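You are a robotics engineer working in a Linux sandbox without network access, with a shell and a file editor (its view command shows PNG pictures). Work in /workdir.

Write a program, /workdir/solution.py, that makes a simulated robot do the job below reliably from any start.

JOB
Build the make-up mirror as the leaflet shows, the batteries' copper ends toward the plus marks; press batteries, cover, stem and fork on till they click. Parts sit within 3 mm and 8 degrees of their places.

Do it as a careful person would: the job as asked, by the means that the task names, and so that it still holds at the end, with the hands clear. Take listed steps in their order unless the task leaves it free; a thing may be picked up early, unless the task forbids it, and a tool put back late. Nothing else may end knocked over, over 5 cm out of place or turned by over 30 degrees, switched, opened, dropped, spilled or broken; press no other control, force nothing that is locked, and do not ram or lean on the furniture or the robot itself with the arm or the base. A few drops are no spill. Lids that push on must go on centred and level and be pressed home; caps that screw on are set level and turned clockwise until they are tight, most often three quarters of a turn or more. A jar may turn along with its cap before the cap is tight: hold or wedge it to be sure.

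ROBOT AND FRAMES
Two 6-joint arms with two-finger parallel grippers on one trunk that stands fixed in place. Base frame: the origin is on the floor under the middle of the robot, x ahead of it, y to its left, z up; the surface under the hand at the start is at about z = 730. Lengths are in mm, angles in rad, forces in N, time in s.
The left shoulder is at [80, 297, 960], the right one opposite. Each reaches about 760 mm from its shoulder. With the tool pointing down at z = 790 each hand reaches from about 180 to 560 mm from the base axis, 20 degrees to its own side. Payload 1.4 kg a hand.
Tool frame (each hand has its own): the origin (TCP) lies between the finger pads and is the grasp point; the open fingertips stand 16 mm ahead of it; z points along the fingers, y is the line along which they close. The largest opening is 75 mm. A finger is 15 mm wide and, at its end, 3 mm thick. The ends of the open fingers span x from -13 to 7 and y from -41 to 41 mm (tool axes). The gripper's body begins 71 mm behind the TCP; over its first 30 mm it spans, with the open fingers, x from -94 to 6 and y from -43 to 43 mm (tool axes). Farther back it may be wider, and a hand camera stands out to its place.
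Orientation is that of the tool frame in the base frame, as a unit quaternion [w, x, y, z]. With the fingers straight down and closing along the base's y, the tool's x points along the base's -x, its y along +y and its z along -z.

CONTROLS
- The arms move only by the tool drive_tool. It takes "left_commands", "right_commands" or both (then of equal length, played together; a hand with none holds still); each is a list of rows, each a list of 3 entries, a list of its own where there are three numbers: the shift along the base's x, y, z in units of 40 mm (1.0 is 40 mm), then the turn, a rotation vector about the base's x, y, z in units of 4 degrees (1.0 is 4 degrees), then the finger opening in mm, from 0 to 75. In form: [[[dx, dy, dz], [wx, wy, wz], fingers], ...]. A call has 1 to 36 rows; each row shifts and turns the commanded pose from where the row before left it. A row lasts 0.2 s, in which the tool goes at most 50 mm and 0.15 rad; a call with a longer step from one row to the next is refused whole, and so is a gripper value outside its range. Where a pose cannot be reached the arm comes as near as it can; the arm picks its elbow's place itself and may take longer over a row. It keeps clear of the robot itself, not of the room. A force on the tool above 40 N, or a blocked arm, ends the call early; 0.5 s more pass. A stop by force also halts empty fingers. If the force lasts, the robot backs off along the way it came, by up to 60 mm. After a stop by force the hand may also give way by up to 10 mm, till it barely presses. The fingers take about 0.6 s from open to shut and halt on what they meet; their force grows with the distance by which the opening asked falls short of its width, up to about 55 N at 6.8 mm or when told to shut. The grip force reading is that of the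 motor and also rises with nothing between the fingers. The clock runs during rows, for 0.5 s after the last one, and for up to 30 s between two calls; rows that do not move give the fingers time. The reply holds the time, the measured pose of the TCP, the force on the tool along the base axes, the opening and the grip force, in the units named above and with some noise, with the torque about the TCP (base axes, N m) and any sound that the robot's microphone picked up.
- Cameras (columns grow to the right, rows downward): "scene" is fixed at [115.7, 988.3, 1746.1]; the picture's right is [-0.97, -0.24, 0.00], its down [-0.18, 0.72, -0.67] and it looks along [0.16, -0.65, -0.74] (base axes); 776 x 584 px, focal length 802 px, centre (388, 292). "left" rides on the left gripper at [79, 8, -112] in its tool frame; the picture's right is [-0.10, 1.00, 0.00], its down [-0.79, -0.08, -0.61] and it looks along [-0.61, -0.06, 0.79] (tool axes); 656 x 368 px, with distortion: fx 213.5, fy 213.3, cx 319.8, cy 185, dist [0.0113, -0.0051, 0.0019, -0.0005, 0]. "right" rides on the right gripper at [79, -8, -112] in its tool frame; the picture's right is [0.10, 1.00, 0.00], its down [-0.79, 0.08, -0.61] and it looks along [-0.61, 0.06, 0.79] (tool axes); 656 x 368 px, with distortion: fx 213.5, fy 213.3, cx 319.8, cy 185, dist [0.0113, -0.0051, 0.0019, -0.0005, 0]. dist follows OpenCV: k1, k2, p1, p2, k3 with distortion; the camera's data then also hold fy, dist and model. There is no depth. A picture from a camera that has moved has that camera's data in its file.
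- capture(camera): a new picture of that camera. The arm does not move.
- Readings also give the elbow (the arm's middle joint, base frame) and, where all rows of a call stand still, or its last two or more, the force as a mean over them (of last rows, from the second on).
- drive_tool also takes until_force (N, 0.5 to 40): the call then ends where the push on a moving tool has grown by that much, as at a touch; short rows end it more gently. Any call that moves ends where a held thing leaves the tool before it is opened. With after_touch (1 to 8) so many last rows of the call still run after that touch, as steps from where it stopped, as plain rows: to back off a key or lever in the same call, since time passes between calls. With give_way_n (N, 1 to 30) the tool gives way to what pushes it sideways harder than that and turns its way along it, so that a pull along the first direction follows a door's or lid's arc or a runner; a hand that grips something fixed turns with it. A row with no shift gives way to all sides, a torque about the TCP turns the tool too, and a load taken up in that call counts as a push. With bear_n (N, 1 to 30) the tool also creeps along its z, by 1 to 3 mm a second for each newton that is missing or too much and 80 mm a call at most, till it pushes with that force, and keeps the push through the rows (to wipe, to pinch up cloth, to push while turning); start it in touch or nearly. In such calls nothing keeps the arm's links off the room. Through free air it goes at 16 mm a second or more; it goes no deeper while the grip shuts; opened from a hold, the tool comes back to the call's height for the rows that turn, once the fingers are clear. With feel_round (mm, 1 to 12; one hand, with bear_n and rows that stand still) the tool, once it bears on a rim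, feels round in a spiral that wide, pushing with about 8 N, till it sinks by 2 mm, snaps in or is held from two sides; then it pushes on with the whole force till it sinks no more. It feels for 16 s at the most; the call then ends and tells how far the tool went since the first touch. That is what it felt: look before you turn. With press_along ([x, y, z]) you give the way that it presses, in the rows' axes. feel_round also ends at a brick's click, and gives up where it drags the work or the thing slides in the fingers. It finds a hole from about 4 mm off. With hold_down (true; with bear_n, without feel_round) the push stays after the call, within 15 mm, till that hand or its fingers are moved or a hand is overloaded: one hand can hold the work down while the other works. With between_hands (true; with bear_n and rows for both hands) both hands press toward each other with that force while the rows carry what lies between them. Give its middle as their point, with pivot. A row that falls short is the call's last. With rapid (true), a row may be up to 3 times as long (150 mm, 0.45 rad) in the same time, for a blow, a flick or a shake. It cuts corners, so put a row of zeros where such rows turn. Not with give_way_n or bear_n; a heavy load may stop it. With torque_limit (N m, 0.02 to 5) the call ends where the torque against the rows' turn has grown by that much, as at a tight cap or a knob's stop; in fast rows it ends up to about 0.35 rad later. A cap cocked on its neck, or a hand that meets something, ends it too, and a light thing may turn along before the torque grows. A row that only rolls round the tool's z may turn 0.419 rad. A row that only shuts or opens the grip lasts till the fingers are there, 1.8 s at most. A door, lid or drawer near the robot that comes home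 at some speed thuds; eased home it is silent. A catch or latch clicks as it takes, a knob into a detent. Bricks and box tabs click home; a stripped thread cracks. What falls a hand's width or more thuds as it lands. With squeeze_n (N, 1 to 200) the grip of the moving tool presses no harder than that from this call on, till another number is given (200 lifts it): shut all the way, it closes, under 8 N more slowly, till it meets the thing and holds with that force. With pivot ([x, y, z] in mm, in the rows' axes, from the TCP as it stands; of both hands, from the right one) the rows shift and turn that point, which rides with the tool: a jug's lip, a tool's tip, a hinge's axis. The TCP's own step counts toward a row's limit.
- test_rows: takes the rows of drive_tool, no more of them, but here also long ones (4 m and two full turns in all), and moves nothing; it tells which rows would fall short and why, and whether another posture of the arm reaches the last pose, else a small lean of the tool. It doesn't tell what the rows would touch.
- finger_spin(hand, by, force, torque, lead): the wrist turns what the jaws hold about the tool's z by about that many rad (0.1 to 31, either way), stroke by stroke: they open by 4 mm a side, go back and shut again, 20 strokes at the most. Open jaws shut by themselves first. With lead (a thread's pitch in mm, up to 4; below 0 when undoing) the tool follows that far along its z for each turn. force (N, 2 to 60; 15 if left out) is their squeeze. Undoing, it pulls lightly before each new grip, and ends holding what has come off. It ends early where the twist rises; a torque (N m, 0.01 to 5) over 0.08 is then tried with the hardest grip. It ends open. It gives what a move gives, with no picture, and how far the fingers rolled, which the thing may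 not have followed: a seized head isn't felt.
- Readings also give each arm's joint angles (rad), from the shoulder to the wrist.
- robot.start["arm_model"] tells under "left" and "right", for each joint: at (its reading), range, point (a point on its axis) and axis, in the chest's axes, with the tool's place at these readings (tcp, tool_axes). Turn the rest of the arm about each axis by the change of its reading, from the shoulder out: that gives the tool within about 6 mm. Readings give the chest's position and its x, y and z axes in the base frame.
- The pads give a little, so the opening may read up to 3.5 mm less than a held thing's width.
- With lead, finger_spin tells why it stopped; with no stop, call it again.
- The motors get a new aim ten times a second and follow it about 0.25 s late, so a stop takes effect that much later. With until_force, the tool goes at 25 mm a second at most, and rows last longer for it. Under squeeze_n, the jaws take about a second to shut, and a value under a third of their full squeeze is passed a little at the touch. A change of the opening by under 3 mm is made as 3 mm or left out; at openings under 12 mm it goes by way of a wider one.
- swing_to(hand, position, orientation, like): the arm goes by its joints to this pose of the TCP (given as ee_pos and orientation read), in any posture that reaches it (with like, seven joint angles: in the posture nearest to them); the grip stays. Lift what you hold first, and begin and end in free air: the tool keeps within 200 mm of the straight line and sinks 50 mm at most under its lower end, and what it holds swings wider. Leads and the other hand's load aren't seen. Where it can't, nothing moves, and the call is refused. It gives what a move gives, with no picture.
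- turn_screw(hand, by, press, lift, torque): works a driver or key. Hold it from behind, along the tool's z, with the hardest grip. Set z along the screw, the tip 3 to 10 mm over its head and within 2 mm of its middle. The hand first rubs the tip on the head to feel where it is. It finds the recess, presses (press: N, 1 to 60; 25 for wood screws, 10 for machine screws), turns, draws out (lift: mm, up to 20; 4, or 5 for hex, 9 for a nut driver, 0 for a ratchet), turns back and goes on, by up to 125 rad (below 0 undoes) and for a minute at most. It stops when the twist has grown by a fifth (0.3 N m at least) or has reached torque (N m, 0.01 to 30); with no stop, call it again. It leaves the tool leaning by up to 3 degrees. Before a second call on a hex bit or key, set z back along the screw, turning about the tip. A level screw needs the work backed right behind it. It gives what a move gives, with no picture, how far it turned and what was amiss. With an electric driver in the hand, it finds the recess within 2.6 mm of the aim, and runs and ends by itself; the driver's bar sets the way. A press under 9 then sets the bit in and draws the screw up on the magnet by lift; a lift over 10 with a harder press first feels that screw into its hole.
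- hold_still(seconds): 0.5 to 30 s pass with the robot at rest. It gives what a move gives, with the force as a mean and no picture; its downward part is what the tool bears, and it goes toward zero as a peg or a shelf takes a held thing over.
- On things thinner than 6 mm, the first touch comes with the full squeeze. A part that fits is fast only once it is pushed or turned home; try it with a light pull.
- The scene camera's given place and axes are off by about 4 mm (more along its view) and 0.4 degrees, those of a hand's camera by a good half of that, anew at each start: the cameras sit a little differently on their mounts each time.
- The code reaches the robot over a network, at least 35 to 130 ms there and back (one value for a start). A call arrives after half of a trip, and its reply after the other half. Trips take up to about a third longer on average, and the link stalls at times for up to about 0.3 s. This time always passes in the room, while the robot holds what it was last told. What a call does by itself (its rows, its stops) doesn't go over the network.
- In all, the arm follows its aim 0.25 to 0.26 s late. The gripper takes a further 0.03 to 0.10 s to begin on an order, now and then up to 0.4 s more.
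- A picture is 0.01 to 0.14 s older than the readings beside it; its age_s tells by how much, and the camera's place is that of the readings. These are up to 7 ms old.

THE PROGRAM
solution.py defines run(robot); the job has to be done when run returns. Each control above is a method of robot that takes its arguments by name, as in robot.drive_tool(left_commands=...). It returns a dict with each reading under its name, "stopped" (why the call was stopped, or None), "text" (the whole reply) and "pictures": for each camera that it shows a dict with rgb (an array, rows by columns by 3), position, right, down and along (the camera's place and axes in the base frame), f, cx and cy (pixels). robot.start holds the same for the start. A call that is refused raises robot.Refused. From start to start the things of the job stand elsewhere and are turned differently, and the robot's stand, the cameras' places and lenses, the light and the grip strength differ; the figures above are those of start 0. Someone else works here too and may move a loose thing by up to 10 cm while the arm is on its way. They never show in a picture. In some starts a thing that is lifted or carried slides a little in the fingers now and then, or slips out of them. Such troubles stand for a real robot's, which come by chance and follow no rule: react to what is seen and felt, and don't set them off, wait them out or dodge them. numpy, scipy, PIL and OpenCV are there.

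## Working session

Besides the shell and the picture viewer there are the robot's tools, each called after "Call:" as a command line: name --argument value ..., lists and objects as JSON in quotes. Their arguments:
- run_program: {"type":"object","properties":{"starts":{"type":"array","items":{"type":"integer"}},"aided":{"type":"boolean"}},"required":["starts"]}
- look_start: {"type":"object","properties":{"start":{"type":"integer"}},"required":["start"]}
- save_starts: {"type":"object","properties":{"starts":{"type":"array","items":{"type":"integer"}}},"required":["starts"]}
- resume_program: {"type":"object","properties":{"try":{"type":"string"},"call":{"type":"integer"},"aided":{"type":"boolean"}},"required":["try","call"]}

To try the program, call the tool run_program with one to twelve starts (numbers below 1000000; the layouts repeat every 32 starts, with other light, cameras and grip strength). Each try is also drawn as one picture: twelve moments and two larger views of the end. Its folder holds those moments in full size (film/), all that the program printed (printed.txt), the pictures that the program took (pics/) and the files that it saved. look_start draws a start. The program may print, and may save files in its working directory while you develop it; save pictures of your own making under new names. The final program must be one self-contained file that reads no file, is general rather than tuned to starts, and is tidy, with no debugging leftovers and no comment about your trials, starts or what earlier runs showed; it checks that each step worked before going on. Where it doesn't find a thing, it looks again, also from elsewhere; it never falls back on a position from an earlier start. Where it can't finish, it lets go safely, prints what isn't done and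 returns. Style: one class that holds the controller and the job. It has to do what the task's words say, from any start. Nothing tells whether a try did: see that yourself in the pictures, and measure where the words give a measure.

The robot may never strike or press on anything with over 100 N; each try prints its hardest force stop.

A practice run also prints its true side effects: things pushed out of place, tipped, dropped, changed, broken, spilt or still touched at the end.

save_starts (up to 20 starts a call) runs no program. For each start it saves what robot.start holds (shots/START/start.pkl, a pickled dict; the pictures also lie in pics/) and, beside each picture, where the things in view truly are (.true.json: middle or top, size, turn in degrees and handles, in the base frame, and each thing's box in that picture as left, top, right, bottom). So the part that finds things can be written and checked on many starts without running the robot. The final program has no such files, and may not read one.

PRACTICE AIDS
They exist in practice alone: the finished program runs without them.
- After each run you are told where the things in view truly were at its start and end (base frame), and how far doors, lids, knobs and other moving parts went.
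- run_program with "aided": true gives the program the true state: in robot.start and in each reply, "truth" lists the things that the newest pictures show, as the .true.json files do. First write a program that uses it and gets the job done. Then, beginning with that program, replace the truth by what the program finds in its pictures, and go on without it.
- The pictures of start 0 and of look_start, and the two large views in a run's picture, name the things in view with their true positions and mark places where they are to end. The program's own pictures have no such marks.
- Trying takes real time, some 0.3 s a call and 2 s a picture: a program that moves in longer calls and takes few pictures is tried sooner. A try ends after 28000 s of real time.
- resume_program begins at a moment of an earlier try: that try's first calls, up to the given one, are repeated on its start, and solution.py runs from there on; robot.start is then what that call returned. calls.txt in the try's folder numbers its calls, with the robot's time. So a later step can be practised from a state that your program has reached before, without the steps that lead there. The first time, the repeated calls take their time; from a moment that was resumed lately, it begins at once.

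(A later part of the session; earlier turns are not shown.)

```bash
cd /workdir && cat src/d_motion.py
```

```text
# What is learnt about the robot and the room as the job goes on, as one vector with its covariance: for each arm the
# error of its foot, of its joints' zeros and of its camera's mount, and a stray error of the joints that fades as they
# move; then how far the board, the base and each part lie from where they were first put down in the model.
FOOT, ZERO, MOUNT, STRAY = ({h: slice(24 * i + 6 * k, 24 * i + 6 * k + 6) for i, h in enumerate(HANDS)} for k in range(4))
PLACE = {name: slice(48 + 6 * i, 54 + 6 * i) for i, name in enumerate(('board', 'base', *PARTS))}
STRAY_SPREAD = np.array([0.08, 0.06, 0.06, 0.11, 0.1, 0.1]) * DEG
ARM_GUESS = np.r_[0, 0, 0, 0, -0.9 * DEG, 0, 0, 0.3 * DEG, np.zeros(16)]
ARM_ROOT = np.diag(np.r_[3, 4, 2, np.array([0.25, 0.4, 0.1, 2.2, 0.4, 0.5, 2.8, 1.6, 2.8]) * DEG, 1.7, 1.7, 2.2, [0.2 * DEG] * 3, STRAY_SPREAD])
ARM_ROOT[[0, 2, 5, 6], [9, 9, 6, 5]] = 9.5, -1.8, -2.2 * DEG, 0.5 * DEG

# What keeps each arm from its orders, beside friction, is learnt apart: a standing error of each joint and the weight in the hand.
TRAIL_SPREAD = np.r_[np.array([0.06, 0.2, 0.15, 0.12, 0.1, 0.06]) * DEG, 0]
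TRAIL_NOISE = np.array([0.2, 0.24, 0.3, 0.28, 0.16, 0.18]) * DEG
NUDGES = np.transpose(grid(*[np.array([0, -0.4, 0.4, -0.75, 0.75, -1.2, 1.2]) * DEG] * 6))


def spread(place, angle):
    """A spread for each of a pose's six values, from mm and degrees; each may be one number or three."""
    return np.r_[place + np.zeros(3), angle * np.full(3, DEG)]


# How far a part may slide in the fingers, in the tool's axes, and how far a thing may be shoved and still be followed.
SLIDE = spread((4, 0.3, 4), (1, 10, 1))
SHOVE = {'board': spread((7, 7, 0), (0, 0, 1.5)), 'base': spread((7, 7, 0), (0, 0, 10)), 'part': spread((7, 7, 2), (4, 4, 10))}

# How far even a good fit in one picture may be off.
BLUR = {'board': spread(0.4, 0.08), 'base': spread((0.15, 0.15, 0.3), 0.1)}


class Failure(Exception):
    """A step did not work out."""


class MirrorBuilder:
    """The controller and the job."""

    def __init__(self, robot):
        self.robot = robot
        self.reply = robot.start
        self.random = np.random.default_rng(0)
        self.state = np.r_[ARM_GUESS, ARM_GUESS, np.zeros(6 * len(PLACE))]
        self.doubt = np.zeros((len(self.state),) * 2)
        self.doubt[:24, :24] = self.doubt[24:48, 24:48] = ARM_ROOT @ ARM_ROOT.T
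        self.commanded = {h: self.read_pose(h) for h in HANDS}
        self.order = {h: backward(h, self.commanded[h]) for h in HANDS}
        self.trail = {h: np.zeros(7) for h in HANDS}
        self.trail_doubt = {h: np.diag(TRAIL_SPREAD ** 2) for h in HANDS}
        self.last_seen_at = {h: self.motors(h) for h in HANDS}
        self.opening = {h: 75.0 for h in HANDS}
        self.grips = {kind: grips(kind) for kind in ALIKE}
        self.things = {}
        self.lost, self.done, self.adrift = set(), set(), set()
        self.hold, self.taken_at, self.failed_holds = None, None, []
        self.heard_click, self.finishing_tries, self.board_drawn = False, 0, False
        self.seat_of = {'first battery': ('base', shift(-64, 13, 33)), 'second battery': ('base', shift(-64, -13, 33)),
                        'cover': ('base', shift(-64, 0, 22)), 'dish': ('base', shift(64, 0, 22)), 'stem': ('base', shift(z=22)),
                        'fork': ('stem', shift(z=84)), 'mirror': ('fork', shift(z=88))}
        self.put('stand', 'stand', np.eye(4))
        self.mount = {}
        for h in HANDS:
            picture = robot.capture(camera=h)['pictures'][h]
            axes = Rotation.from_matrix(np.array([picture[k] for k in ('right', 'down', 'along')]).T)
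            self.mount[h] = inverse(self.commanded[h]) @ pose(axes.as_matrix(), picture['position'])

    # ------------------------------------------------------------ where the arms are

    def read_pose(self, hand):
        w, x, y, z = self.reply[hand + '_orientation']
        return pose(Rotation.from_quat([x, y, z, w]).as_matrix(), self.reply[hand + '_ee_pos'])

    def motors(self, hand):
        """The joint readings, refined by the reading of the tool's place, which has more digits."""
        q = joints_from_reading(hand, self.reply[hand + '_joint angles'])
        at = forward(hand, q)[:3, 3]
        J = jacobian(hand, q, at)[:3]
        return q + J.T @ np.linalg.solve(J @ J.T + 2e4 * np.eye(3), self.reply[hand + '_ee_pos'] - at)

    def gap(self, hand):
        return self.reply[hand + '_finger_gap']

    def bent(self, hand):
        """The motors' angles with what the joints give beyond them."""
        q = self.motors(hand)
        return q - flex(STIFFNESS * (self.order[hand] - q) - burden(hand, q))

    def misreading(self, hand, bent, state=None):
        """How far the joints truly stand beyond such readings."""
        state = self.state if state is None else state
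        return warp(hand, bent, state[..., FOOT[hand]]) + state[..., ZERO[hand]] + state[..., STRAY[hand]]

    def posture(self, hand, bent=None, state=None):
        """The true angles of the joints: now, or for other readings and states."""
        bent = self.bent(hand) if bent is None else bent
        return bent + self.misreading(hand, bent, state)

    def reading(self, hand, q, rounds=8):
        """What the joints read in the true postures q."""
        bent = q
        for _ in range(rounds):
            bent = q - self.misreading(hand, np.clip(bent, LOWEST - SLACK, HIGHEST + SLACK))
        return bent

    def leeway(self, hand, q):
        """How far the nearest joint is from its limit, in truth or as read; negative beyond it."""
        room = leeway(q)
        near = (room > -0.1) & (room < 0.3)
        if near.any():
            room[near] = np.minimum(room[near], leeway(self.reading(hand, q[near], 2)))
        return room

    def tool(self, hand):
        return forward(hand, self.posture(hand))

    def eye(self, hand, state=None):
        """The camera's pose in the tool's frame."""
        return self.mount[hand] @ twist((self.state if state is None else state)[..., MOUNT[hand]])

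    # ------------------------------------------------------------ where the things are

    def put(self, name, kind, T, doubt=None, anchor=None, frame=None):
        """Starts afresh on a thing's pose, with a doubt as for looseness. It rides on its anchor, a hand or a thing."""
        self.things[name] = Record(kind=kind, anchor=anchor, home=inverse(self.where(anchor)) @ T)
        if name in PLACE:
            at = PLACE[name]
            self.state[at] = self.doubt[at, :] = self.doubt[:, at] = 0
            self.loosen(name, doubt, frame)

    def looseness(self, name, doubt, frame=None):
        """The covariance of a thing's moving by about so much along and about the axes of a frame, or the room's at its middle."""
        T = self.where(name)
        frame = shift(*middle_of(self.things[name].kind, T)) if frame is None else frame
        root = untwist(inverse(T) @ frame @ twist(np.diag(doubt) * 1e-3) @ inverse(frame) @ T).T * 1e3
        return root @ root.T

    def loosen(self, name, doubt, frame=None):
        self.doubt[PLACE[name], PLACE[name]] += self.looseness(name, doubt, frame)

    def reckon_moved(self, name, R):
        """Takes a thing to be turned, or shifted a little, by R in its own frame from how it was known."""
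        at, axes = PLACE[name], np.kron(np.eye(2), R[:3, :3])
        self.things[name].home = self.things[name].home @ R
        self.state[at], self.doubt[at] = self.state[at] @ axes, axes.T @ self.doubt[at]
        self.doubt[:, at] = self.doubt[:, at] @ axes

    def where(self, name, state=None, bents=None):
        """The pose in the room of a thing or of a hand's tool: as known now, or for other states and readings."""
        state = self.state if state is None else state
        if name is None:
            return np.eye(4)
        if name in HANDS:
            return forward(name, self.posture(name, bents and bents[name], state))
        return self.where(self.things[name].anchor, state, bents) @ self.on_anchor(name, state)

    def on_anchor(self, name, state=None):
        home = self.things[name].home
        return home @ twist((self.state if state is None else state)[..., PLACE[name]]) if name in PLACE else home

    def held(self, hand):
        """The name of what the hand holds, or None."""
        return next((name for name, thing in self.things.items() if thing.anchor == hand), None)

    def known(self, name):
        """Whether a thing's place is known, and that of all it rides on."""
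        return name not in self.things or name not in self.lost and self.known(self.things[name].anchor)

    def scenery(self, *but):
        """The shapes and poses of the things that are not in a hand, by name."""
        return {name: (SHAPES[t.kind], self.where(name)) for name, t in self.things.items() if t.anchor not in HANDS and name not in but}

    def floor(self, *but):
        """The relief of all things whose place is known."""
        return relief([thing for name, thing in self.scenery(*but).items() if self.known(name)])

    # ------------------------------------------------------------ keeping clear

    def load(self, hand):
        """The balls that ride on the tool: the hand's own, and points on what it holds."""
        name = self.held(hand)
        if name is None:
            return hand_balls(hand, self.opening[hand])
        return np.vstack([hand_balls(hand, self.gap(hand)), surface_balls(self.things[name].kind, self.on_anchor(name))])

    def clearance(self, hand, q, on_tool=None, scenery=None, alone=False, cap=35.0, give=0.0):
        """For each posture, how far the arm is from the table and the board (lowered by give), from the things,
        from its own shoulder and, unless alone, from the other arm."""
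        on_tool = self.load(hand) if on_tool is None else on_tool
        centres, radii = arm_balls(hand, q, on_tool)
        least = np.minimum((centres[..., 2] - radii).min(-1) - TABLE + give, cap)
        for name, (shape, T) in (self.scenery() if scenery is None else scenery).items():
            T = shift(z=-give) @ T if name == 'board' else T
            corners = carry(T, shape.corners)
            near = ((centres > corners.min(0) - cap - radii[:, None]) & (centres < corners.max(0) + cap + radii[:, None])).all(-1)
            i, j = np.nonzero(near & (np.arange(len(radii)) > 0))
            local = carry(inverse(T), centres[i, j])
            near = np.maximum(local - shape.high, shape.low - local).max(1) - radii[j] < least[i]
            i, j, local = i[near], j[near], local[near]
            for k in range(0, len(i), 20000):
                np.minimum.at(least, i[k:k + 20000], distance(shape, local[k:k + 20000]) - radii[j[k:k + 20000]])
        close = fenced(centres, radii) < least + 25
        if close.any():
            least[close] = np.minimum(least[close], fenced(*arm_balls(hand, self.reading(hand, q[close], 1), on_tool)))
        few = np.flatnonzero((radii > 12) | (np.arange(len(radii)) % 7 == 0))
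        low, outer = few[few < len(ARM_BALLS[1])], few[few >= len(ARM_BALLS[1]) + len(ARM_BALLS[2])]
        apart = norm(centres[:, low, None] - centres[:, None, outer]) - radii[low, None] - radii[outer]
        least = np.minimum(least, np.where(apart < 0, apart, cap).min((1, 2)))
        if not alone:
            other = other_hand(hand)
            theirs, their_radii = arm_balls(other, self.posture(other), self.load(other))
            for k in np.flatnonzero((their_radii > 12) | (np.arange(len(theirs)) % 7 == 0)):
                least = np.minimum(least, (norm(centres[:, few] - theirs[k]) - radii[few]).min(-1) - their_radii[k] - 25)
        return least

    def between(self, hand, a, b, step=35.0):
        """Postures from a (left out) to b, such that the tool goes at most about so far from one to the next."""
        T = forward(hand, a + np.linspace(0, 1, 13)[:, None] * (b - a))
        d = untwist(inverse(T[:-1]) @ T[1:])
        count = int(np.ceil(max(norm(d[:, :3]).max(), norm(d[:, 3:]).max() * 320, 0.01) * 12 / step))
        return a + np.linspace(0, 1, count + 1)[1:, None] * (b - a)

    def route(self, hand, goal, tries=50):
        """Postures by way of which the arm gets to the goal with room to spare, or None. Ways are grown from both ends."""
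        on_tool, scenery, margin = self.load(hand), self.scenery(), 28.0
        ends = np.array([self.posture(hand), goal])
        room, tips = self.clearance(hand, ends), forward(hand, ends)[:, :3, 3]

        def roomy(q):
            away = norm(forward(hand, q)[:, None, :3, 3] - tips)
            return self.clearance(hand, q, on_tool, scenery) >= np.minimum(margin, (room - 2 + margin / 140 * away).min(1))

        def free(a, b):
            path = self.between(hand, a, b, 20)
            return roomy(path[::-4]).all() and roomy(path).all()

        def shortened(way):
            k = next(k for k in range(len(way) - 1, 0, -1) if k == 1 or free(way[0], way[k]))
            return [way[k]] + (shortened(way[k:]) if k < len(way) - 1 else [])

        if room[1] < 0:
            return None
        if free(*ends):
            return [goal]
        trees = [[ends[0]]], [[ends[1]]]
        for attempt in range(tries):
            side = attempt % 2
            way = trees[side][self.random.integers(len(trees[side]))]
            T, by = forward(hand, way[-1]), self.random.uniform(0, 1, (3, 40))
            vias = np.vstack([backward(hand, shift(z=120 * by[0]) @ T @ shift(z=-80 * by[1])),
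                              way[-1] + by[0, :, None] * (HIGH - way[-1]) * (0, 1, 1, 0, 0, 0) + 0.4 * by[2, :, None] * self.random.normal(size=(40, 6))])
            vias = np.clip(vias, LOWEST, HIGHEST)
            merit = self.clearance(hand, vias, on_tool, scenery, cap=90.0) - 15 * (norm(vias - way[-1]) + norm(vias - ends[1 - side]))
            via = next((v for v in vias[np.argsort(-merit)[:48:6]] if free(way[-1], v)), None)
            if via is not None:
                trees[side].append(way + [via])
                for other in sorted(trees[1 - side], key=lambda w: -forward(hand, w[-1])[2, 3] + 50 * norm(w[-1] - via))[:4]:
                    if free(via, other[-1]):
                        return shortened((way + [via] + other[::-1])[::1 - 2 * side])
            if attempt > 8:
                margin = max(8.0, margin - 0.8)
        return None

    # ------------------------------------------------------------ moving

    def send(self, hand, orders, opening=None, rest=1, **options):
        """Sends these angles to the motors, one set a row, and on the way a new opening; tells whether all rows ran."""
        if hand in self.adrift:
            self.take_over(hand)
        rows = []
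        for k, goal in enumerate(list(orders) + [None] * rest):
            if opening is not None and k >= len(orders) // 3:
                self.opening[hand] = float(np.clip(opening, 0, 75))
            goal = self.order[hand] if goal is None else np.clip(goal, LOWEST - SLACK, HIGHEST + SLACK)
            for q in self.between(hand, self.order[hand], goal, 45):
                T, last = forward(hand, q), self.commanded[hand]
                turned = Rotation.from_matrix(T[:3, :3] @ last[:3, :3].T).as_rotvec()
                rows.append([((T[:3, 3] - last[:3, 3]) / 40).tolist(), (turned / (4 * DEG)).tolist(), self.opening[hand]])
                self.order[hand], self.commanded[hand] = q, T
        for k in range(0, len(rows), 36):
            self.reply = self.robot.drive_tool(**{hand + '_commands': rows[k:k + 36]}, **options)
            self.heard_click |= 'snap' in self.reply['text']
            if self.reply['stopped'] or 'short by' in self.reply['text']:
                for each in HANDS if self.reply['stopped'] else [hand]:
                    self.adrift.add(each)
                    self.take_over(each)
                if self.held(hand):
                    self.check_grip(self.held(hand))
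                return False
        return True

    def take_over(self, hand):
        """After rows that did not run as told, makes the pose that the tool has now its commanded one."""
        self.commanded[hand], self.order[hand] = self.read_pose(hand), backward(hand, self.read_pose(hand))
        with suppress(self.robot.Refused):
            self.reply = self.robot.swing_to(hand=hand, position=self.reply[hand + '_ee_pos'], orientation=self.reply[hand + '_orientation'],
                                             like=self.reply[hand + '_joint angles'])
            self.adrift.discard(hand)

    def leaning(self, hand, q, point):
        """How far the motors have to be told beyond the posture q for the point to push down with one newton."""
        return -jacobian(hand, q, point)[2] / STIFFNESS

    def trailing(self, hand, q):
        """The matrix that turns what is learnt of an arm into how far its joints stay behind their orders in the posture q."""
        name = self.held(hand)
        load = middle_of(self.things[name].kind, forward(hand, q) @ self.on_anchor(name)) if name else None
        return np.c_[np.eye(6), -self.leaning(hand, q, load) if name else np.zeros(6)]

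    def order_for(self, hand, q, heading):
        """What the motors have to be told for the joints to come to rest at q, each from the side that its heading gives."""
        torques = burden(hand, q)
        lag = (FRICTION + LOAD_FRICTION * np.abs(torques)) * heading + self.trailing(hand, q) @ self.trail[hand]
        return self.reading(hand, q) + flex(STIFFNESS * lag - torques) + lag

    def follow(self, hand, path, opening=None, free=False, **options):
        """Follows the postures of a path. If it runs slowly through free air, it teaches how the joints trail."""
        start = turned = last = self.posture(hand)
        heading, orders = np.zeros(6), []
        for q in path:
            moves = np.abs(q - last) > 0.15 * DEG
            turned = np.where(moves & (np.sign(q - last) != heading), last, turned)
            heading, last = np.where(moves, np.sign(q - last), heading), np.where(moves, q, last)
            orders.append(self.order_for(hand, np.where(heading, q, start), heading))
        if not self.send(hand, orders, opening, **options):
            raise Failure('the %s arm was held up' % hand)
        now, doubt = self.posture(hand), self.trail_doubt[hand]
        doubt += np.diag(np.square(TRAIL_SPREAD)) * min(0.01 + 0.3 * norm(now - start), 0.3)
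        ran = free & ((now - turned) * heading > 0.25 * DEG) & ((last - turned) * heading > 0.5 * DEG)
        H, error = self.trailing(hand, now)[ran], (path[-1] - now)[ran]
        cover = H @ doubt @ H.T + np.diag(TRAIL_NOISE[ran] ** 2)
        gain, limit = doubt @ H.T @ np.linalg.inv(cover), 2.5 * np.sqrt(np.diag(cover))
        self.trail[hand] += gain @ np.clip(error, -limit, limit)
        doubt -= gain @ H @ doubt

    def line(self, hand, start, goal, step):
        """The postures on the tool's straight way from one pose (left out) to another."""
        d = untwist(inverse(start) @ goal)
        count = int(max(norm(d[:3]), 200 * norm(d[3:])) / step) + 1
        return backward(hand, start @ twist(np.linspace(0, 1, count + 1)[1:, None] * d))

    def glide(self, hand, T, step=5.0, free=True, **options):
        self.follow(hand, self.line(hand, self.tool(hand), T, step), free=free, **options)

    def trim(self, hand, goal, frame, within):
        """Corrects the tool's pose until the origin of a frame in the room, carried along from the goal, is within so much
        along its axes. A joint that moves at all jumps, so only those are moved that are worth their scatter."""
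        for _ in range(4):
            q, now = self.posture(hand), self.tool(hand) @ inverse(goal) @ frame
            error = untwist(inverse(now) @ frame) / spread(within, 2)
            if norm(error[:3]) < 1:
                break
            J = np.kron(np.eye(2), frame[:3, :3].T) @ jacobian(hand, q, now[:3, 3]) / spread(within, 2)[:, None]
            costs = norm(NUDGES @ J.T - error) ** 2 + (NUDGES != 0) @ (norm(J.T) * TRAIL_NOISE) ** 2
            self.follow(hand, [q + 1.15 * NUDGES[np.argmin(costs)]])

    def reach(self, hand, goal, opening=None, tries=50):
        """Moves an arm to a posture if there is a free way; tells whether there was."""
        way = self.route(hand, goal, tries)
        if way:
            stops = [self.posture(hand)] + way
            path = np.vstack(stops[:1] + [self.between(hand, a, b, 18 if self.held(hand) else 35) for a, b in zip(stops, way)])
            self.follow(hand, np.vstack([path[1:-1], self.between(hand, path[-2], goal, 12)]), opening)
        return bool(way)

    def travel(self, hand, goal, opening=None):
        """Moves an arm to a posture, with the other taken out of its way if need be."""
        if not self.reach(hand, goal, opening, 12):
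            self.park(other_hand(hand))
            if not self.reach(hand, goal, opening):
                raise Failure('no free way for the %s arm' % hand)

    def park(self, hand):
        """Takes an arm out of the other's way."""
        goal = HIGH + (0.75 if hand == 'left' else -0.75, 0, 0, 0, 0, 0)
        if np.abs(self.posture(hand) - goal).max() > 0.1:
            self.reach(hand, goal)
```

```bash
cd /workdir && cat src/c_vision.py
```

```text
# ---------------------------------------------------------------- pictures
# A view holds a picture, its lens, the camera's pose in the room and, as screens, the shapes that block its sight.

def ramp(x, zero, one):
    return np.clip((x - zero) / (one - zero), 0, 1)


def material_maps(image):
    """How much each pixel looks like each material."""
    r, g, b = np.moveaxis(image, -1, 0)
    total = r + g + b
    warm, green = (r - b) / (total + 0.1), (g - (r + b) / 2) / (total + 0.1)
    yellow = cv2.GaussianBlur(np.log((g + 0.03) ** 2 / ((r + 0.03) * (b + 0.03))), (0, 0), 0.6)
    floor = (np.abs(warm) > 0.08) & (total > 0.8)
    if floor.sum() > 2000:
        light, yellow = total / np.percentile(total[floor], 60), yellow - np.median((yellow + 0.06 * (warm < 0))[floor])
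    else:
        light, yellow = total / 2, yellow - 0.13
    blue = ramp(warm, -0.02, -0.09) * ramp(green, 0.08, 0.04)
    wood = ramp(warm, 0.07, 0.13) * ramp(green, -0.025, -0.005)
    maps = {BLUE: blue, PINK: (1 - blue) * (1 - wood) * ramp(total, 0.45, 0.9),
            WHITE: ramp(np.abs(warm - 0.012), 0.085, 0.045) * ramp(light, 0.4, 0.7) * ramp(green, 0.06, 0.03),
            BRASS: ramp(warm, 0.02, 0.08) * (0.25 + 0.75 * ramp(yellow, 0.03, 0.14)), GREEN: ramp(green, 0.05, 0.11) * ramp(warm, 0.1, 0.03),
            COPPER: ramp(warm, 0.05, 0.15) * np.maximum(ramp(green, 0.005, -0.02), 0.6 * ramp(light, 0.8, 0.55))}
    return {material: m.astype(np.float32) for material, m in maps.items()}


def develop(picture):
    image = cv2.GaussianBlur(np.asarray(picture['rgb'], np.float32) / 255, (0, 0), 0.6)
    return dict(image=image, maps=material_maps(image), dist=picture['dist'],
                focal=np.array([picture['f'], picture['fy']]), centre=np.array([picture['cx'], picture['cy']]) - 0.5)


def project(view, points):
    """Pixels of points that are given in the camera's frame."""
    x, y = np.moveaxis(points[..., :2] / np.maximum(points[..., 2:], 1e-3), -1, 0)
    k1, k2, p1, p2, k3 = view.dist
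    r = np.minimum(x * x + y * y, 4.0)
    gain = 1 + r * (k1 + r * (k2 + r * k3))
    bent = np.stack([x * gain + 2 * p1 * x * y + p2 * (r + 2 * x * x), y * gain + p1 * (r + 2 * y * y) + 2 * p2 * x * y], -1)
    return bent * view.focal + view.centre


def in_picture(view, points, border=3):
    pixels = project(view, points)
    return (points[..., 2] > 20) & ((pixels > border) & (pixels < np.array(view.image.shape[1::-1]) - 1 - border)).all(-1)


def sample(image, pixels):
    pixels = pixels.astype(np.float32)
    return cv2.remap(image, pixels[..., 0], pixels[..., 1], cv2.INTER_LINEAR, borderMode=cv2.BORDER_REPLICATE)


def unscreened(view, points, but=None, more=0.0):
    """Which points, given in the camera's frame, no screen of the view hides; that named by but is left out."""
    centres = carry(inverse(view.camera), view.balls[:, :3])
    ahead = unit(points) @ centres.T
    along = np.clip(ahead, 0, norm(points)[:, None])
    free = (along * (along - 2 * ahead) + norm(centres) ** 2 > view.balls[:, 3] ** 2).all(1)
    for name, shape, T, grow in view.screens:
        if name != but and free.any():
            grow += more
            back = inverse(T) @ view.camera
            local = carry(back, points[free])
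            ends = (np.array([shape.low - grow, shape.high + grow])[:, None] - local) / (back[:3, 3] - local + 1e-9)
            near = np.maximum(ends.min(0).max(1), 0) < np.minimum(ends.max(0).min(1), 1)
            free[np.flatnonzero(free)[near]] = ~screened(shape, local[near], back[:3, 3], grow)
    return free


def visible_bits(view, name, shape, M):
    """The bits of edge that show when the shape has the pose M in the camera's frame, about one for every two pixels."""
    eye = inverse(M)[:3, 3]
    bits = shape.bits
    rays = unit(eye - bits[:, :3])
    a, b = (rays * bits[:, 6:9]).sum(1), (rays * bits[:, 9:12]).sum(1)
    bend = (bits[:, 6:9] * bits[:, 9:12]).sum(1)
    rim = a * b < 0
    i = np.flatnonzero(rim | (((bend < 0.85) | (bend > 0.99999)) & (a > 0) & (b > 0)))
    i = i[in_picture(view, carry(M, bits[i, :3]))]
    points = carry(M, bits[i, :3])
    pixels = project(view, points)
    along = (project(view, points + 0.1 * bits[i, 3:6] @ M[:3, :3].T) - pixels) * 10
    run = np.cumsum(np.minimum(norm(along) * bits[i, 13], 6))
    keep = np.flatnonzero(np.diff(run // 2, prepend=0) > 0)
    length = np.diff(run[keep], prepend=0)
    free = ~screened(shape, bits[i[keep], :3], eye, -0.25)
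    free[free] = unscreened(view, points[keep[free]], name)
    keep, i = keep[free], i[keep[free]]
    across = unit(along[keep])[:, ::-1] * (1, -1)
    normal = unit(np.abs(b[i])[:, None] * bits[i, 6:9] + np.abs(a[i])[:, None] * bits[i, 9:12])
    outward = project(view, points[keep] + 0.1 * normal @ M[:3, :3].T) - pixels[keep]
    across *= np.where((across * outward).sum(1) < 0, -1, 1)[:, None]
    return Record(local=bits[i, :3], points=points[keep], pixels=pixels[keep], across=across, rim=rim[i],
                  material=bits[i, 12].astype(int), length=length[free])


def edge_evidence(view, seen, offsets):
    """For each bit and each offset across it: the colour step there, and how well it fits the bit, from 0 to 1."""
    pitch = offsets[1] - offsets[0]
    near, far = max(1, round(1 / pitch)), max(1, round(2.5 / pitch))
    wide = offsets[0] + pitch * np.arange(-far, len(offsets) + far)
    pixels = seen.pixels[:, None] + wide[:, None] * seen.across[:, None]
    beside = seen.across[:, None, ::-1] * (1, -1)
    colours = sum(sample(view.image, pixels + k * beside) for k in (-1, 0, 1)) / 3

    def rise(profile, span):
        return profile[:, far + span:len(wide) - far + span] - profile[:, far - span:len(wide) - far - span]

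    step = norm(rise(colours, near))
    strength = 1 - np.exp(-np.maximum(step - 0.02, 0) / 0.15)
    fit = 0.45 * strength
    for material, likeness in view.maps.items():
        mine = seen.rim & (seen.material == material)
        if mine.any():
            fit[mine] = strength[mine] * np.maximum(0.35 - 0.65 * rise(sample(likeness, pixels[mine]), far), 0)
    return step, fit


def gather(terms, D, reach, pitch):
    """Stacks the evidence of all terms about the pose D, with how each bit moves across itself as D is twisted."""
    offsets = steps(-reach, reach, pitch)
    rows = []
    for view, name, shape, before, after in terms:
        seen = visible_bits(view, name, shape, before @ D @ after)
        if len(seen.local):
            pull = np.stack([((project(view, seen.points + 0.1 * axis) - seen.pixels) * seen.across).sum(1) * 10
                             for axis in (before @ D)[:3, :3].T], 1)
            rows.append((np.c_[pull, np.cross(carry(after, seen.local), pull)], np.minimum(seen.length, 3) / 3, seen.rim,
                         *edge_evidence(view, seen, offsets)))
    if not rows:
        return None
    J, weight, rim, step, fit = (np.concatenate(column) for column in zip(*rows))
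    return Record(J=J, weight=weight, rim=rim, step=step, fit=fit, offsets=offsets)


def search(found, prior, gone, random):
    """The twist that best lays the bits on the evidence, found by breeding random tries."""
    pick = random.permutation(len(found.J))[:350]
    J, weight = found.J[pick], found.weight[pick] * min(1.0, 60 / found.weight[pick].sum())
    pitch, reach = found.offsets[1] - found.offsets[0], found.offsets[-1]
    moved = (J.T * weight) @ J / weight.sum()
    best = np.zeros((1, 6))
    for spread, brood, keep in ((0.4, 1200, 40), (0.2, 20, 30), (0.1, 20, 16), (0.05, 25, 8), (0.025, 30, 1)):
        blur = max(0.4 * spread * reach / pitch, 0.6)
        table = cv2.GaussianBlur(cv2.dilate(found.fit[pick], np.ones((1, int(blur) * 2 + 1))), (0, 1), blur)
        table = np.pad(table, ((0, 0), (1, 1)), constant_values=table.mean()) * weight[:, None]
        root = np.linalg.cholesky(np.linalg.inv(3 * moved / (spread * reach) ** 2 + prior * (0.4 / spread)))
        tries = np.vstack([best, np.repeat(best, brood, 0) + random.normal(size=(len(best) * brood, 6)) @ root.T])
        columns = np.clip(np.rint((tries @ J.T + reach) / pitch).astype(int) + 1, 0, table.shape[1] - 1)
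        score = table[np.arange(len(J)), columns].sum(1) - 0.5 * (((tries + gone) @ prior) * (tries + gone)).sum(1)
        best = tries[np.argsort(-score)[:keep]]
    return best[0]


def polish(found, prior, gone):
    """The twist that draws the bits onto their nearest fitting colour steps, and the information that these give.
    Blur makes a whole outline look a little too wide or too narrow, which is fitted as a seventh value."""
    a, b, c = found.step[:, :-2], found.step[:, 1:-1], found.step[:, 2:]
    peak = (b >= a) & (b > c)
    reach, pitch = found.offsets[-1], found.offsets[1] - found.offsets[0]
    at = np.where(peak, found.offsets[1:-1] + pitch * 0.5 * (a - c) / np.minimum(a - 2 * b + c, -1e-6), 0)
    merit = peak * found.fit[:, 1:-1]
    choice = np.arange(len(at)), (merit * np.exp(-(at / reach) ** 2 * 1.5)).argmax(1)
    at, d, J, prior = at[choice], np.zeros(7), np.c_[found.J, found.rim], np.pad(prior, (0, 1))
    for scale in (reach / 2, reach / 4, 0.5, 0.5):
        weight = found.weight * merit[choice] / (1 + ((at - J @ d) / scale) ** 2)
        information = (J.T * weight) @ J + np.diag([0] * 6 + [0.3 ** -2])
        d = np.linalg.solve(information + prior, J.T @ (weight * at) - prior[:, :6] @ gone)
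    hits = merit[choice] * np.exp(-0.5 * ((at - J @ d) / 0.7) ** 2)
    return d[:6], (information - np.outer(information[6], information[6]) / information[6, 6])[:6, :6], hits


def register(terms, spread, random):
    """Fits one pose D to the pictures, given that it lies about so far (6 values or a covariance) from none.

    A term (view, name, shape, before, after) says that the shape shows at before @ D @ after in the view's camera.
    The result's score is the mean fit of the outline, from 0 to 1, its support the count of bits that were seen,
    and its merit the evidence for it less what its unlikeliness costs."""
    cover = np.diag(np.square(spread)) if np.ndim(spread) == 1 else spread
    prior, D = np.linalg.inv(cover), np.eye(4)
    nothing = Record(pose=D, score=0.0, support=0.0, merit=-99.0, information=np.zeros((6, 6)))
    found = gather(terms, D, 1, 1)
    if found is None:
        return nothing
    reach = np.clip(2.8 * np.sqrt(np.percentile(((found.J @ cover) * found.J).sum(1), 80)), 4, 60)
    while reach >= 4 and found is not None:
        D = D @ twist(search(gather(terms, D, round(reach), 1.0), prior, untwist(D), random))
        found, reach = gather(terms, D, 1, 1), reach / 3
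    for reach in (3, 2, 2):
        found = gather(terms, D, reach, 0.5)
        if found is None:
            return nothing
        d, information, hits = polish(found, prior, untwist(D))
        D = D @ twist(d)
    evidence, support = hits @ found.weight, found.weight.sum()
    return Record(pose=D, score=evidence / (found.weight @ np.where(found.rim, 1, 0.45)), support=support, information=information,
                  merit=evidence * min(1, 60 / support) - 0.5 * untwist(D) @ prior @ untwist(D))


def roll_shown(view, kind, M):
    """The turn about its axis by which a nearly round part shows in a view to be rolled from the pose M, if it clearly is."""
    part, rolls, merits = ROUND[kind], steps(-44, 44, 2) * DEG, []
    if kind == 'mirror' and abs(unit(M[:3, 3]) @ M[:3, 1]) < 0.25:
        return np.eye(4)
    for roll in rolls:
        seen, merit = visible_bits(view, kind, part.marks, M @ turn(part.axis, roll)), 0.0
        for sign in (1, -1) if len(seen.local) else ():
            merit += sign * edge_evidence(view, seen, steps(-1, 1, 0.5))[1].mean(1) @ np.minimum(seen.length, 4)
            seen.across = seen.across[:, ::-1] * (1, -1)
        merits.append(merit)
    roll, evidence = rolls[np.argmax(merits)], max(merits) - merits[len(rolls) // 2]
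    return turn(part.axis, roll * (evidence > part.least + 4 * abs(roll)))


# ---------------------------------------------------------------- finding things

def relief(things):
    """A map of the heights of the table and of all that is low in the given shapes and poses, one pixel to the mm."""
    heights = np.full((2 * MAP, 2 * MAP), TABLE, np.float32)
    solids = [carry(T, s.corners) for shape, T in things for s in shape.solids]
    for corners in sorted(solids, key=lambda c: c[:, 2].max()):
        top = corners[:, 2].max()
        if top < BOARD + 50:
            cv2.fillConvexPoly(heights, cv2.convexHull(np.rint(corners[:, :2] + MAP).astype(np.int32)), top + (top > BOARD + 1))
    return heights


def ground(heights, points):
    """The heights of a relief under the points."""
    pixels = np.clip(np.rint(points[..., :2] + MAP), 0, 2 * MAP - 1).astype(int)
    return heights[pixels[..., 1], pixels[..., 0]]


def settled(heights, kind, T):
    """The pose in which a thing comes to rest on a relief when it is let down from the pose T."""
    middle = middle_of(kind, T)
    for reach in (0.4, 0.12, 0.03):
        tilts = shift(*middle) @ twist(np.c_[np.zeros((81, 3)), np.transpose(grid(*[np.linspace(-reach, reach, 9)] * 2)), np.zeros(81)])
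        tries = tilts @ shift(*-middle) @ T
        points = carry(tries, SHAPES[kind].bits[::2, :3])
        lifts = (ground(heights, points) - points[..., 2]).max(1)
        best = np.argmin(lifts + 2 * norm(untwist(tilts)[:, 3:]))
        T, middle = shift(z=lifts[best]) @ tries[best], middle + (0, 0, lifts[best])
    return T


def plan(views, points, materials, but=None):
    """For each material, how much the points (rows by columns) look like it on the whole; and how many views show them."""
    sums, count = np.zeros((len(materials),) + points.shape[:2], np.float32), np.zeros(points.shape[:2], np.float32)
    for view in views:
        local = carry(inverse(view.camera), points)
        free = in_picture(view, local)
        free[free] = unscreened(view, local[free], but, 3.0)
        pixels, weight = project(view, local), free * np.minimum(1, (380 / norm(local)) ** 2)
        sums += weight * np.array([sample(view.maps[m], pixels) for m in materials])
        count += weight
    return sums / np.maximum(count, 0.3), count


def stamp(polygons, pitch, size, grow=0):
    """A picture of convex polygons, grown by so much, about its middle."""
    picture = np.zeros((8 * size + 4, 8 * size + 4), np.uint8)
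    for corners in polygons:
        hull = cv2.convexHull(np.rint(corners[:, :2] * 4 / pitch + 4 * size + 1.5).astype(np.int32))
        cv2.fillConvexPoly(picture, hull, 1)
        cv2.polylines(picture, [hull], True, 1, 1 + round(8 * grow / pitch))
    return cv2.resize(picture.astype(np.float32), (2 * size + 1, 2 * size + 1), interpolation=cv2.INTER_AREA)


def likely_places(views, solids, period, frame, points, allowed, count, but=None, rim=(5, 15)):
    """Poses on the level of a frame, with their scores, at which the footprint of solids best fits the views' colours."""
    xs, ys, pitch = points[0, :, 0], points[:, 0, 1], points[0, 1, 0] - points[0, 0, 0]
    materials = sorted({s.material for s in solids} & set(views[0].maps))
    likeness, seen = plan(views, carry(frame, points), materials, but)
    seen = np.minimum(seen / 0.3, 1)
    size, angles = int((max(norm(s.corners[:, :2]).max() for s in solids) + rim[1]) / pitch) + 1, np.arange(0, period, 6) * DEG
    scores = np.zeros((len(angles), len(ys), len(xs)))
    for k, angle in enumerate(angles):
        for material, layer in zip(materials, likeness):
            polygons = [carry(turn(2, angle), s.corners) for s in solids if s.material == material]
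            inside, around = stamp(polygons, pitch, size), stamp(polygons, pitch, size, rim[1]) - stamp(polygons, pitch, size, rim[0])
            for sign, kernel in ((1, inside), (-1, around)):
                total, share = (cv2.filter2D(m, -1, kernel / kernel.sum(), borderType=cv2.BORDER_CONSTANT) for m in (layer, seen))
                scores[k] += sign * allowed * total / np.maximum(share, 0.6) / len(materials)
    places = []
    for _ in range(count):
        k, row, column = np.unravel_index(scores.argmax(), scores.shape)
        places.append((scores[k, row, column], frame @ shift(xs[column], ys[row]) @ turn(2, angles[k])))
        apart = np.abs((angles - angles[k] + period * DEG / 2) % (period * DEG) - period * DEG / 2)
        scores[(apart < 45 * DEG)[:, None, None] & (np.hypot(xs[None] - xs[column], ys[:, None] - ys[row]) < 30)] = -1
    return places


def best_views(views, name, point, count):
    """Those of the views that show the point best, from different sides."""
    def shows(view):
        local = carry(inverse(view.camera), point[None])
        return in_picture(view, local, 12)[0] and unscreened(view, local, name)[0]

    left, chosen = [v for v in views if shows(v)], []
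    while left and len(chosen) < count:
        rays, taken = ([v.camera[:3, 3] - point for v in group] for group in (left, chosen))
        alike = [max([unit(r) @ unit(t) for t in taken] + [0]) for r in rays]
        chosen.append(left.pop(np.argmin(norm(np.array(rays)) * (1 + np.array(alike) ** 8))))
    return chosen


def fit_thing(views, name, kind, T, spread, random):
    """Fits a thing that stands near the pose T; the spread is that of its middle, along and about the room's axes."""
    middle = shift(*middle_of(kind, T))
    fit = register([(v, name, SHAPES[kind], inverse(v.camera) @ middle, inverse(middle) @ T) for v in views], spread, random)
    fit.pose = middle @ fit.pose @ inverse(middle) @ T
    return fit


def level(xs, ys):
    return np.stack(np.broadcast_arrays(xs[None], ys[:, None], 0.0), -1)


def seek(views, board, heights, name, kind, random, around=None, reach=0, known=(), count=4):
    """Fits of a thing that lies on a relief: at the known poses, and within reach of a point or else on and near the board."""
    if around is None:
        points = level(steps(-480, 480, 4), steps(TABLE_EDGE, 330, 4))
        allowed = norm(np.maximum(np.abs(points[..., :2]) - (330, 150), 0)) < 125
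    else:
        x, y, _ = carry(inverse(board), around[None])[0]
        wide = reach + norm(SHAPES[kind].high - SHAPES[kind].low) / 2 + 15
        points = level(steps(x - wide, x + wide, 2.5), steps(max(y - wide, TABLE_EDGE), y + wide, 2.5))
        allowed = norm(points[..., :2] - (x, y)) < reach
    floor = cv2.GaussianBlur(ground(heights, carry(board, points)), (0, 0), 4) - BOARD
    places, fits = [], []
    for rest, period in RESTS[kind]:
        solids = placed(rest, SHAPES[kind]).solids
        height = max(s.corners[:, 2].max() for s in solids) / 2
        solids = [s for s in solids if s.corners[:, 2].min() < height < s.corners[:, 2].max()]
        points[..., 2] = floor + height
        places += [(likeness, place @ rest) for likeness, place in likely_places(views, solids, period, board, points, allowed, count, name)]
    most = max(likeness for likeness, _ in places)
    places = [(likeness, settled(heights, kind, T)) for likeness, T in places if likeness > max(0.12, 0.6 * most)]
    for likeness, T in places + [(most, T) for T in known]:
        fits.append(fit_thing(best_views(views, name, middle_of(kind, T), 4), name, kind, T, np.r_[4, 4, 2.5, np.array([5, 5, 6]) * DEG], random))
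        fits[-1].merit = fits[-1].score * min(1, fits[-1].support / 60) + 0.3 * likeness
    return fits


def find_board(views):
    points = level(steps(0, 900, 8), steps(-700, 700, 8))
    place = likely_places(views, SHAPES['board'].solids, 180, shift(z=BOARD), points, 1, 1, rim=(5, 50))[0][1]
    return place @ turn(2, PI if place[1, 0] > 0 else 0)


def find_leaflet(views, board, random):
    """The leaflet leans back from its lower edge, which shows as the near side of a white patch on the table."""
    points = level(steps(-450, 450, 5), steps(120, 420, 5)) + (0, 0, TABLE - BOARD)
    white = plan(views, carry(board, points), [WHITE], 'leaflet')[0][0]
    sheet, before = [oblong(210, (-96, -76), 0)], [oblong(240, (-120, -98), 0), oblong((-240, -215), (-98, -76), 0), oblong((215, 240), (-98, -76), 0)]
    angles = steps(-36, 36, 1.5) * DEG
    kernels = [[stamp([carry(turn(2, a), p + (0, 96, 0)) for p in polygons], 5, 52) for polygons in (sheet, before)] for a in angles]
    scores = np.array([cv2.filter2D(white, -1, a / a.sum() - b / b.sum(), borderType=cv2.BORDER_CONSTANT) for a, b in kernels])
    k, row, column = np.unravel_index(scores.argmax(), scores.shape)
    T = board @ shift(*points[row, column]) @ turn(2, angles[k]) @ shift(0, 96)
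    return fit_thing(best_views(views, 'leaflet', carry(T, np.array([[0, -60, 70]]))[0], 6), 'leaflet', 'leaflet', T,
                     np.r_[6, 10, 0.5, np.array([0.1, 0.1, 2]) * DEG], random).pose
```

```bash
cd /workdir && cat dev.py s_job.py t67.py sv.py tr.py && ls runs | tail -12 && ls runs/042_start148 | head -50
```

```text
"""development wrapper: records pictures and replies"""
from main import *
import main
import pickle,time,copy,traceback,sys,os,glob
np.set_printoptions(suppress=True,precision=1,linewidth=170)
class Rec:
    def __init__(s,r,n=0): s.r=r;s.start=r.start;s.Refused=r.Refused;s.n=n;s.calls=[]
    def __getattr__(s,name):
        def f(**k):
            x=getattr(s.r,name)(**k);s.n+=1;s.last=x
            extra=[l[:150] for l in x['text'].split('\n') if not l.startswith(KNOWN) and 'heard: snap'!=l] if name!='capture' else []
            if extra or x['stopped']: print('  ',s.n,'TEXT',extra,file=open('log.txt','a'))
            s.calls.append((s.n,name,k,{a:b for a,b in x.items() if a!='pictures'}));return x
        return f
LIMIT=2400;BRIEF=[]
KNOWN=('time_s','stops so far','left_','right_','chest','left joints','right joints')
class Dev(MirrorBuilder):
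    def __init__(s,robot,resume=None):
        s.log=[];s.moves=[];s.t0=time.time()
        if resume:
            d=pickle.load(open(resume,'rb'));n=d.pop('n');vars(s).update(d);s.robot=Rec(robot,n)
            s.grips={k:grips(k) for k in ALIKE}
        else: super().__init__(Rec(robot))
    def memory(s): return {k:v for k,v in vars(s).items() if k not in('robot','log','moves','grips','t0','survey','take_stock')}
    def checkpoint(s,label,quiet=False):
        pickle.dump(dict(s.memory(),n=s.robot.n,reply={k:x for k,x in s.reply.items() if k!='pictures'}),open('ck_%d.pkl'%s.robot.n,'wb'))
        if not quiet: print('#',s.robot.n,label,'t=%.0f'%s.reply['time_s'])
    def say(s,*a):
        print(' ',s.robot.n,*a,file=open('log.txt','a'))
        if a[0]=='TROUBLE': BRIEF.append('[%d %s]'%(s.robot.n,str(a[1])[4:]))
        elif a[0]=='peck': BRIEF.append('+' if a[1] else '-')
        elif a[0]=='press': BRIEF.append('P' if a[1] else 'p')
        elif a[0]=='plan' and a[-1]=='spot' and a[5] is False: BRIEF.append('~')
        elif a[1:2]==('DONE',): BRIEF.append(a[0][:4]+' ')
    def off(s,name): return s.offset(name)/spread(1,1)
    def advance(s,name):
        s.checkpoint(name,True)
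        try: return super().advance(name)
        except Failure as e: s.say('TROUBLE',e);raise
    def install(s,name):
        if name in s.done: return
        super().install(name);s.say(name,'DONE',s.off(name) if name in('dish','mirror') else '','t=%.0f'%s.reply['time_s'])
    def plan_move(s,name):
        m=super().plan_move(name);tl=lambda T:np.arccos(min(1,-T[2,2]))/DEG
        if np.isfinite(m.cost) and (m.tool is not None or not m.seated): s.say('plan',name[:6],m.hand[0],'w%d'%m.hold['width'],'tilt',m.tool is not None and int(tl(m.tool)),int(tl(m.goal@m.hold['pose'])),'cost %.1f'%m.cost,'seat' if m.seated else 'spot')
        return m
    def peck(s,name,aside):
        s.trace=[]
        try: r=super().peck(name,aside)
        finally: t=s.trace;s.trace=None
        s.say('peck',r,*t[1:None if r else -1]);return r
    def note(s,h,tag):
        if getattr(s,'trace',None) is not None: s.trace.append(tag+'(%.1f %.1f %.1f)'%tuple(s.off(s.held(h))[:3]))
    def glide(s,h,*a,**k): super().glide(h,*a,**k);s.note(h,'')
    def trim(s,h,*a):
        n=s.robot.n;super().trim(h,*a);s.note(h,'t%d'%(s.robot.n-n))
    def jiggle(s,name,f): super().jiggle(name,f);s.note(s.things[name].anchor,'j')
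    def press(s,h,point,most):
        s.forces=[];s.pt=point,carry(inverse(s.tool(h)),point[None]);super().press(h,point,most)
        if most: s.say('press',s.heard_click,len(s.forces)-1,*s.forces[-2:-1])
        del s.forces
    def send(s,h,*a,**k):
        if time.time()-s.t0>LIMIT: raise KeyError('dev time limit')
        r=super().send(h,*a,**k)
        if hasattr(s,'forces'): s.forces.append('%dN'%s.reply[h+'_contact_force'][2]+str(carry(s.tool(h),s.pt[1])[0]-s.pt[0]))
        return r
    def learn(s,v,name):
        T=s.where(name);r=super().learn(v,name)
        if r and v.scores[name][2]: s.say('upset',name,untwist(inverse(T)@s.where(name))/spread(1,1),'%.2f'%v.scores[name][0])
        return r
    def spot(s,views,name,*a):
        r=super().spot(views,name,*a)
        if a or not r: s.say('spot',name,r,r and middle_of(s.things[name].kind,s.where(name)))
        return r
    def best_swing(s,c):
        s.say=lambda *a:0
        try: return super().best_swing(c)
        finally: del s.say
    def draw_board(s,swing):
        T=s.where('board');super().draw_board(swing);s.say('drawn',swing,untwist(inverse(T)@s.where('board'))/spread(1,1));BRIEF.append('D')
    def second_eye(s,name):
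        r=super().second_eye(name)
        if not r: s.say('no second eye')
        return r
    def snap(s,h):
        v=super().snap(h);s.log.append(v);v.picture=s.robot.last['pictures'][h];v.truth=s.robot.last.get('truth');v.reply={k:x for k,x in s.reply.items() if k!='pictures'};v.call=s.robot.n
        for old in s.log[:-26]: vars(old).pop('image',0);vars(old).pop('maps',0)
        v.before=(s.state.copy(),s.doubt.copy(),copy.deepcopy(s.things));return v
    def absorb(s,v,*names):
        super().absorb(v,*names);v.names=names;v.after={n:(t.kind,s.where(n)) for n,t in s.things.items()};v.cam=v.camera.copy();v.scr=[(n,T,g) for n,_,T,g in v.screens]
    def follow(s,h,path,*a,**k):
        super().follow(h,path,*a,**k);s.moves.append((s.robot.n,h,path,s.posture(h),s.trail[h].copy(),k.get('free',False),s.tool(h)[:3,3]-forward(h,path[-1])[:3,3]))
    def dump(s):
        views=[{k:x for k,x in vars(v).items() if k not in('image','maps','screens')} for v in s.log]
        for v in views: v['picture']=dict(v['picture'],rgb=cv2.imencode('.jpg',np.asarray(v['picture']['rgb'],np.uint8),[cv2.IMWRITE_JPEG_QUALITY,99,cv2.IMWRITE_JPEG_SAMPLING_FACTOR,0x111111])[1].tobytes())
        pickle.dump(dict(views=views,memory=s.memory(),calls=s.robot.calls,moves=s.moves,start={k:v for k,v in s.robot.start.items() if k!='pictures'}),open('data.pkl','wb'))
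        print(''.join(BRIEF),'real %.0f cpu %.0f'%(time.time()-s.t0,time.process_time()))
def ck(robot):
    """the checkpoint that fits the moment resumed, among the runs named in resume.txt"""
    fs=[f for p in open('/workdir/resume.txt').read().split() for f in glob.glob('/workdir/runs/'+p)]
    def off(f): r=pickle.load(open(f,'rb'))['reply'];return sum(norm(np.array(r[h+'_ee_pos'])-robot.start[h+'_ee_pos']) for h in HANDS) if 'left_ee_pos' in robot.start else min(norm(np.array(p['position'])-(forward(h,joints_from_reading(h,r[h+'_joint angles']))@shift(79,0,-112))[:3,3]) for h,p in robot.start['pictures'].items() if h in HANDS)
    return min(fs,key=off)
def start(robot):
    """a fresh builder, or that of the checkpoint which fits the moment resumed"""
    if robot.start.get('time_s',9)<1: return Dev(robot)
    return Dev(robot,ck(robot))
def sc(v): return ' '.join('%s %.2f/%d'%(k[:5],a,b) for k,(a,b,*_) in v.scores.items())

def job(robot):
    s=start(robot)
    try:
        if 'board' in s.things: s.survey=lambda:None;s.take_stock=lambda v:None
        s.build()
    except Exception: print('CRASH',repr(sys.exc_info()[1]),[(f.name,f.lineno) for f in traceback.extract_tb(sys.exc_info()[2]) if 'main' in f.filename][-5:])
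    s.dump()
import sys; sys.path.insert(0,'/workdir')
import dev
def run(robot): dev.job(robot)
from dv import *
import sys
d=load(sys.argv[1]);a,b=int(sys.argv[2]),int(sys.argv[3])
mv={m[0]:m for m in d['moves']}
vs={v['call']:v for v in d['views']}
for n,name,k,x in d['calls']:
    if a<=n<=b:
        if name=='capture':
            v=vs[n];print(n,'look',v['hand'],{k:np.round(s[:2],2).tolist() for k,s in v['scores'].items()},[(t['name'],t['centre']) for t in (v['truth'] or []) if sys.argv[4] in t['name']][:1],[v['after'][k][1][:3,3] for k in v['after'] if k in sys.argv[4]]);continue
        h='left' if 'left_commands' in k else 'right'
        print(n,h[0],len(k.get(h+'_commands',[])),np.array(x[h+'_ee_pos']),'F',x[h+'_contact_force'],'gap',x[h+'_finger_gap'],*(( 'q',mv[n][3]/DEG,'err',mv[n][6]) if n in mv else ()))
"""sv.py run first last [zoom] [plain]: the views of a run between two calls, with the model drawn in"""
from dv import *
import sys
d=load(sys.argv[1]);a,b=int(sys.argv[2]),int(sys.argv[3]);k=float(sys.argv[4]) if len(sys.argv)>4 else 2;ims=[];lab=[]
for x in d['views']:
    if a<=x['call']<=b:
        v=revive(d,x);names=[n for n in list(v.names)+['base','board'] if n in v.after]
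        items=[(n,SHAPES[v.after[n][0]],v.after[n][1],(0,0,255) if n in v.names else (0,255,0)) for n in names]
        at=middle_of(*v.after[names[0]]) if names else None
        ims.append(draw(v,[] if len(sys.argv)>5 else items,k,(500,400) if k>1 else None,at));lab.append('%d %s '%(v.call,v.hand[0])+' '.join('%s%.2f'%(n[:3],s[0]) for n,s in v.scores.items()))
save(ims,3 if k>1 else 2,1,lab)
"""tr.py run name a b: estimate against truth, in the base's frame"""
from dv import *
import sys
d=load(sys.argv[1]);n=sys.argv[2];np.set_printoptions(precision=1)
for x in d['views']:
    if int(sys.argv[3])<=x['call']<=int(sys.argv[4]) and n in x.get('after',{}):
        k,T=x['after'][n];t=[t for t in x['truth'] or [] if t['name'].endswith(k)];c=carry(T,((SHAPES[k].low+SHAPES[k].high)/2)[None])[0]
        t=min(t,key=lambda t:norm(c-t['centre'])) if t else None
        print(x['call'],x['hand'][0],' '.join('%s%.2f'%(m[:3],s[0]) for m,s in x['scores'].items()),'est',c,'tilt %.0f yaw %.0f'%(np.arccos(min(1,T[2,2]))/DEG,np.arctan2(T[1,0],T[0,0])/DEG),t and ('err',c-t['centre'],t.get('tilt'),t.get('yaw')),'gap',x['gaps'][x['hand']])
040_start111
040_start112
040_start113
040_start115
041_start116
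041_start117
041_start118
041_start120
042_start119
042_start121
042_start122
042_start148
calls.txt
ck_108.pkl
ck_116.pkl
ck_136.pkl
ck_144.pkl
ck_158.pkl
ck_163.pkl
ck_171.pkl
ck_180.pkl
ck_189.pkl
ck_210.pkl
ck_218.pkl
ck_234.pkl
ck_247.pkl
ck_279.pkl
ck_290.pkl
ck_297.pkl
ck_305.pkl
ck_315.pkl
ck_322.pkl
ck_332.pkl
ck_338.pkl
ck_346.pkl
ck_352.pkl
ck_360.pkl
ck_367.pkl
ck_376.pkl
ck_382.pkl
ck_390.pkl
ck_396.pkl
ck_40.pkl
ck_403.pkl
ck_409.pkl
ck_417.pkl
ck_423.pkl
ck_431.pkl
ck_437.pkl
ck_445.pkl
ck_452.pkl
ck_48.pkl
ck_63.pkl
ck_72.pkl
ck_79.pkl
ck_86.pkl
ck_94.pkl
data.pkl
film
film.png
log.txt
pics
```

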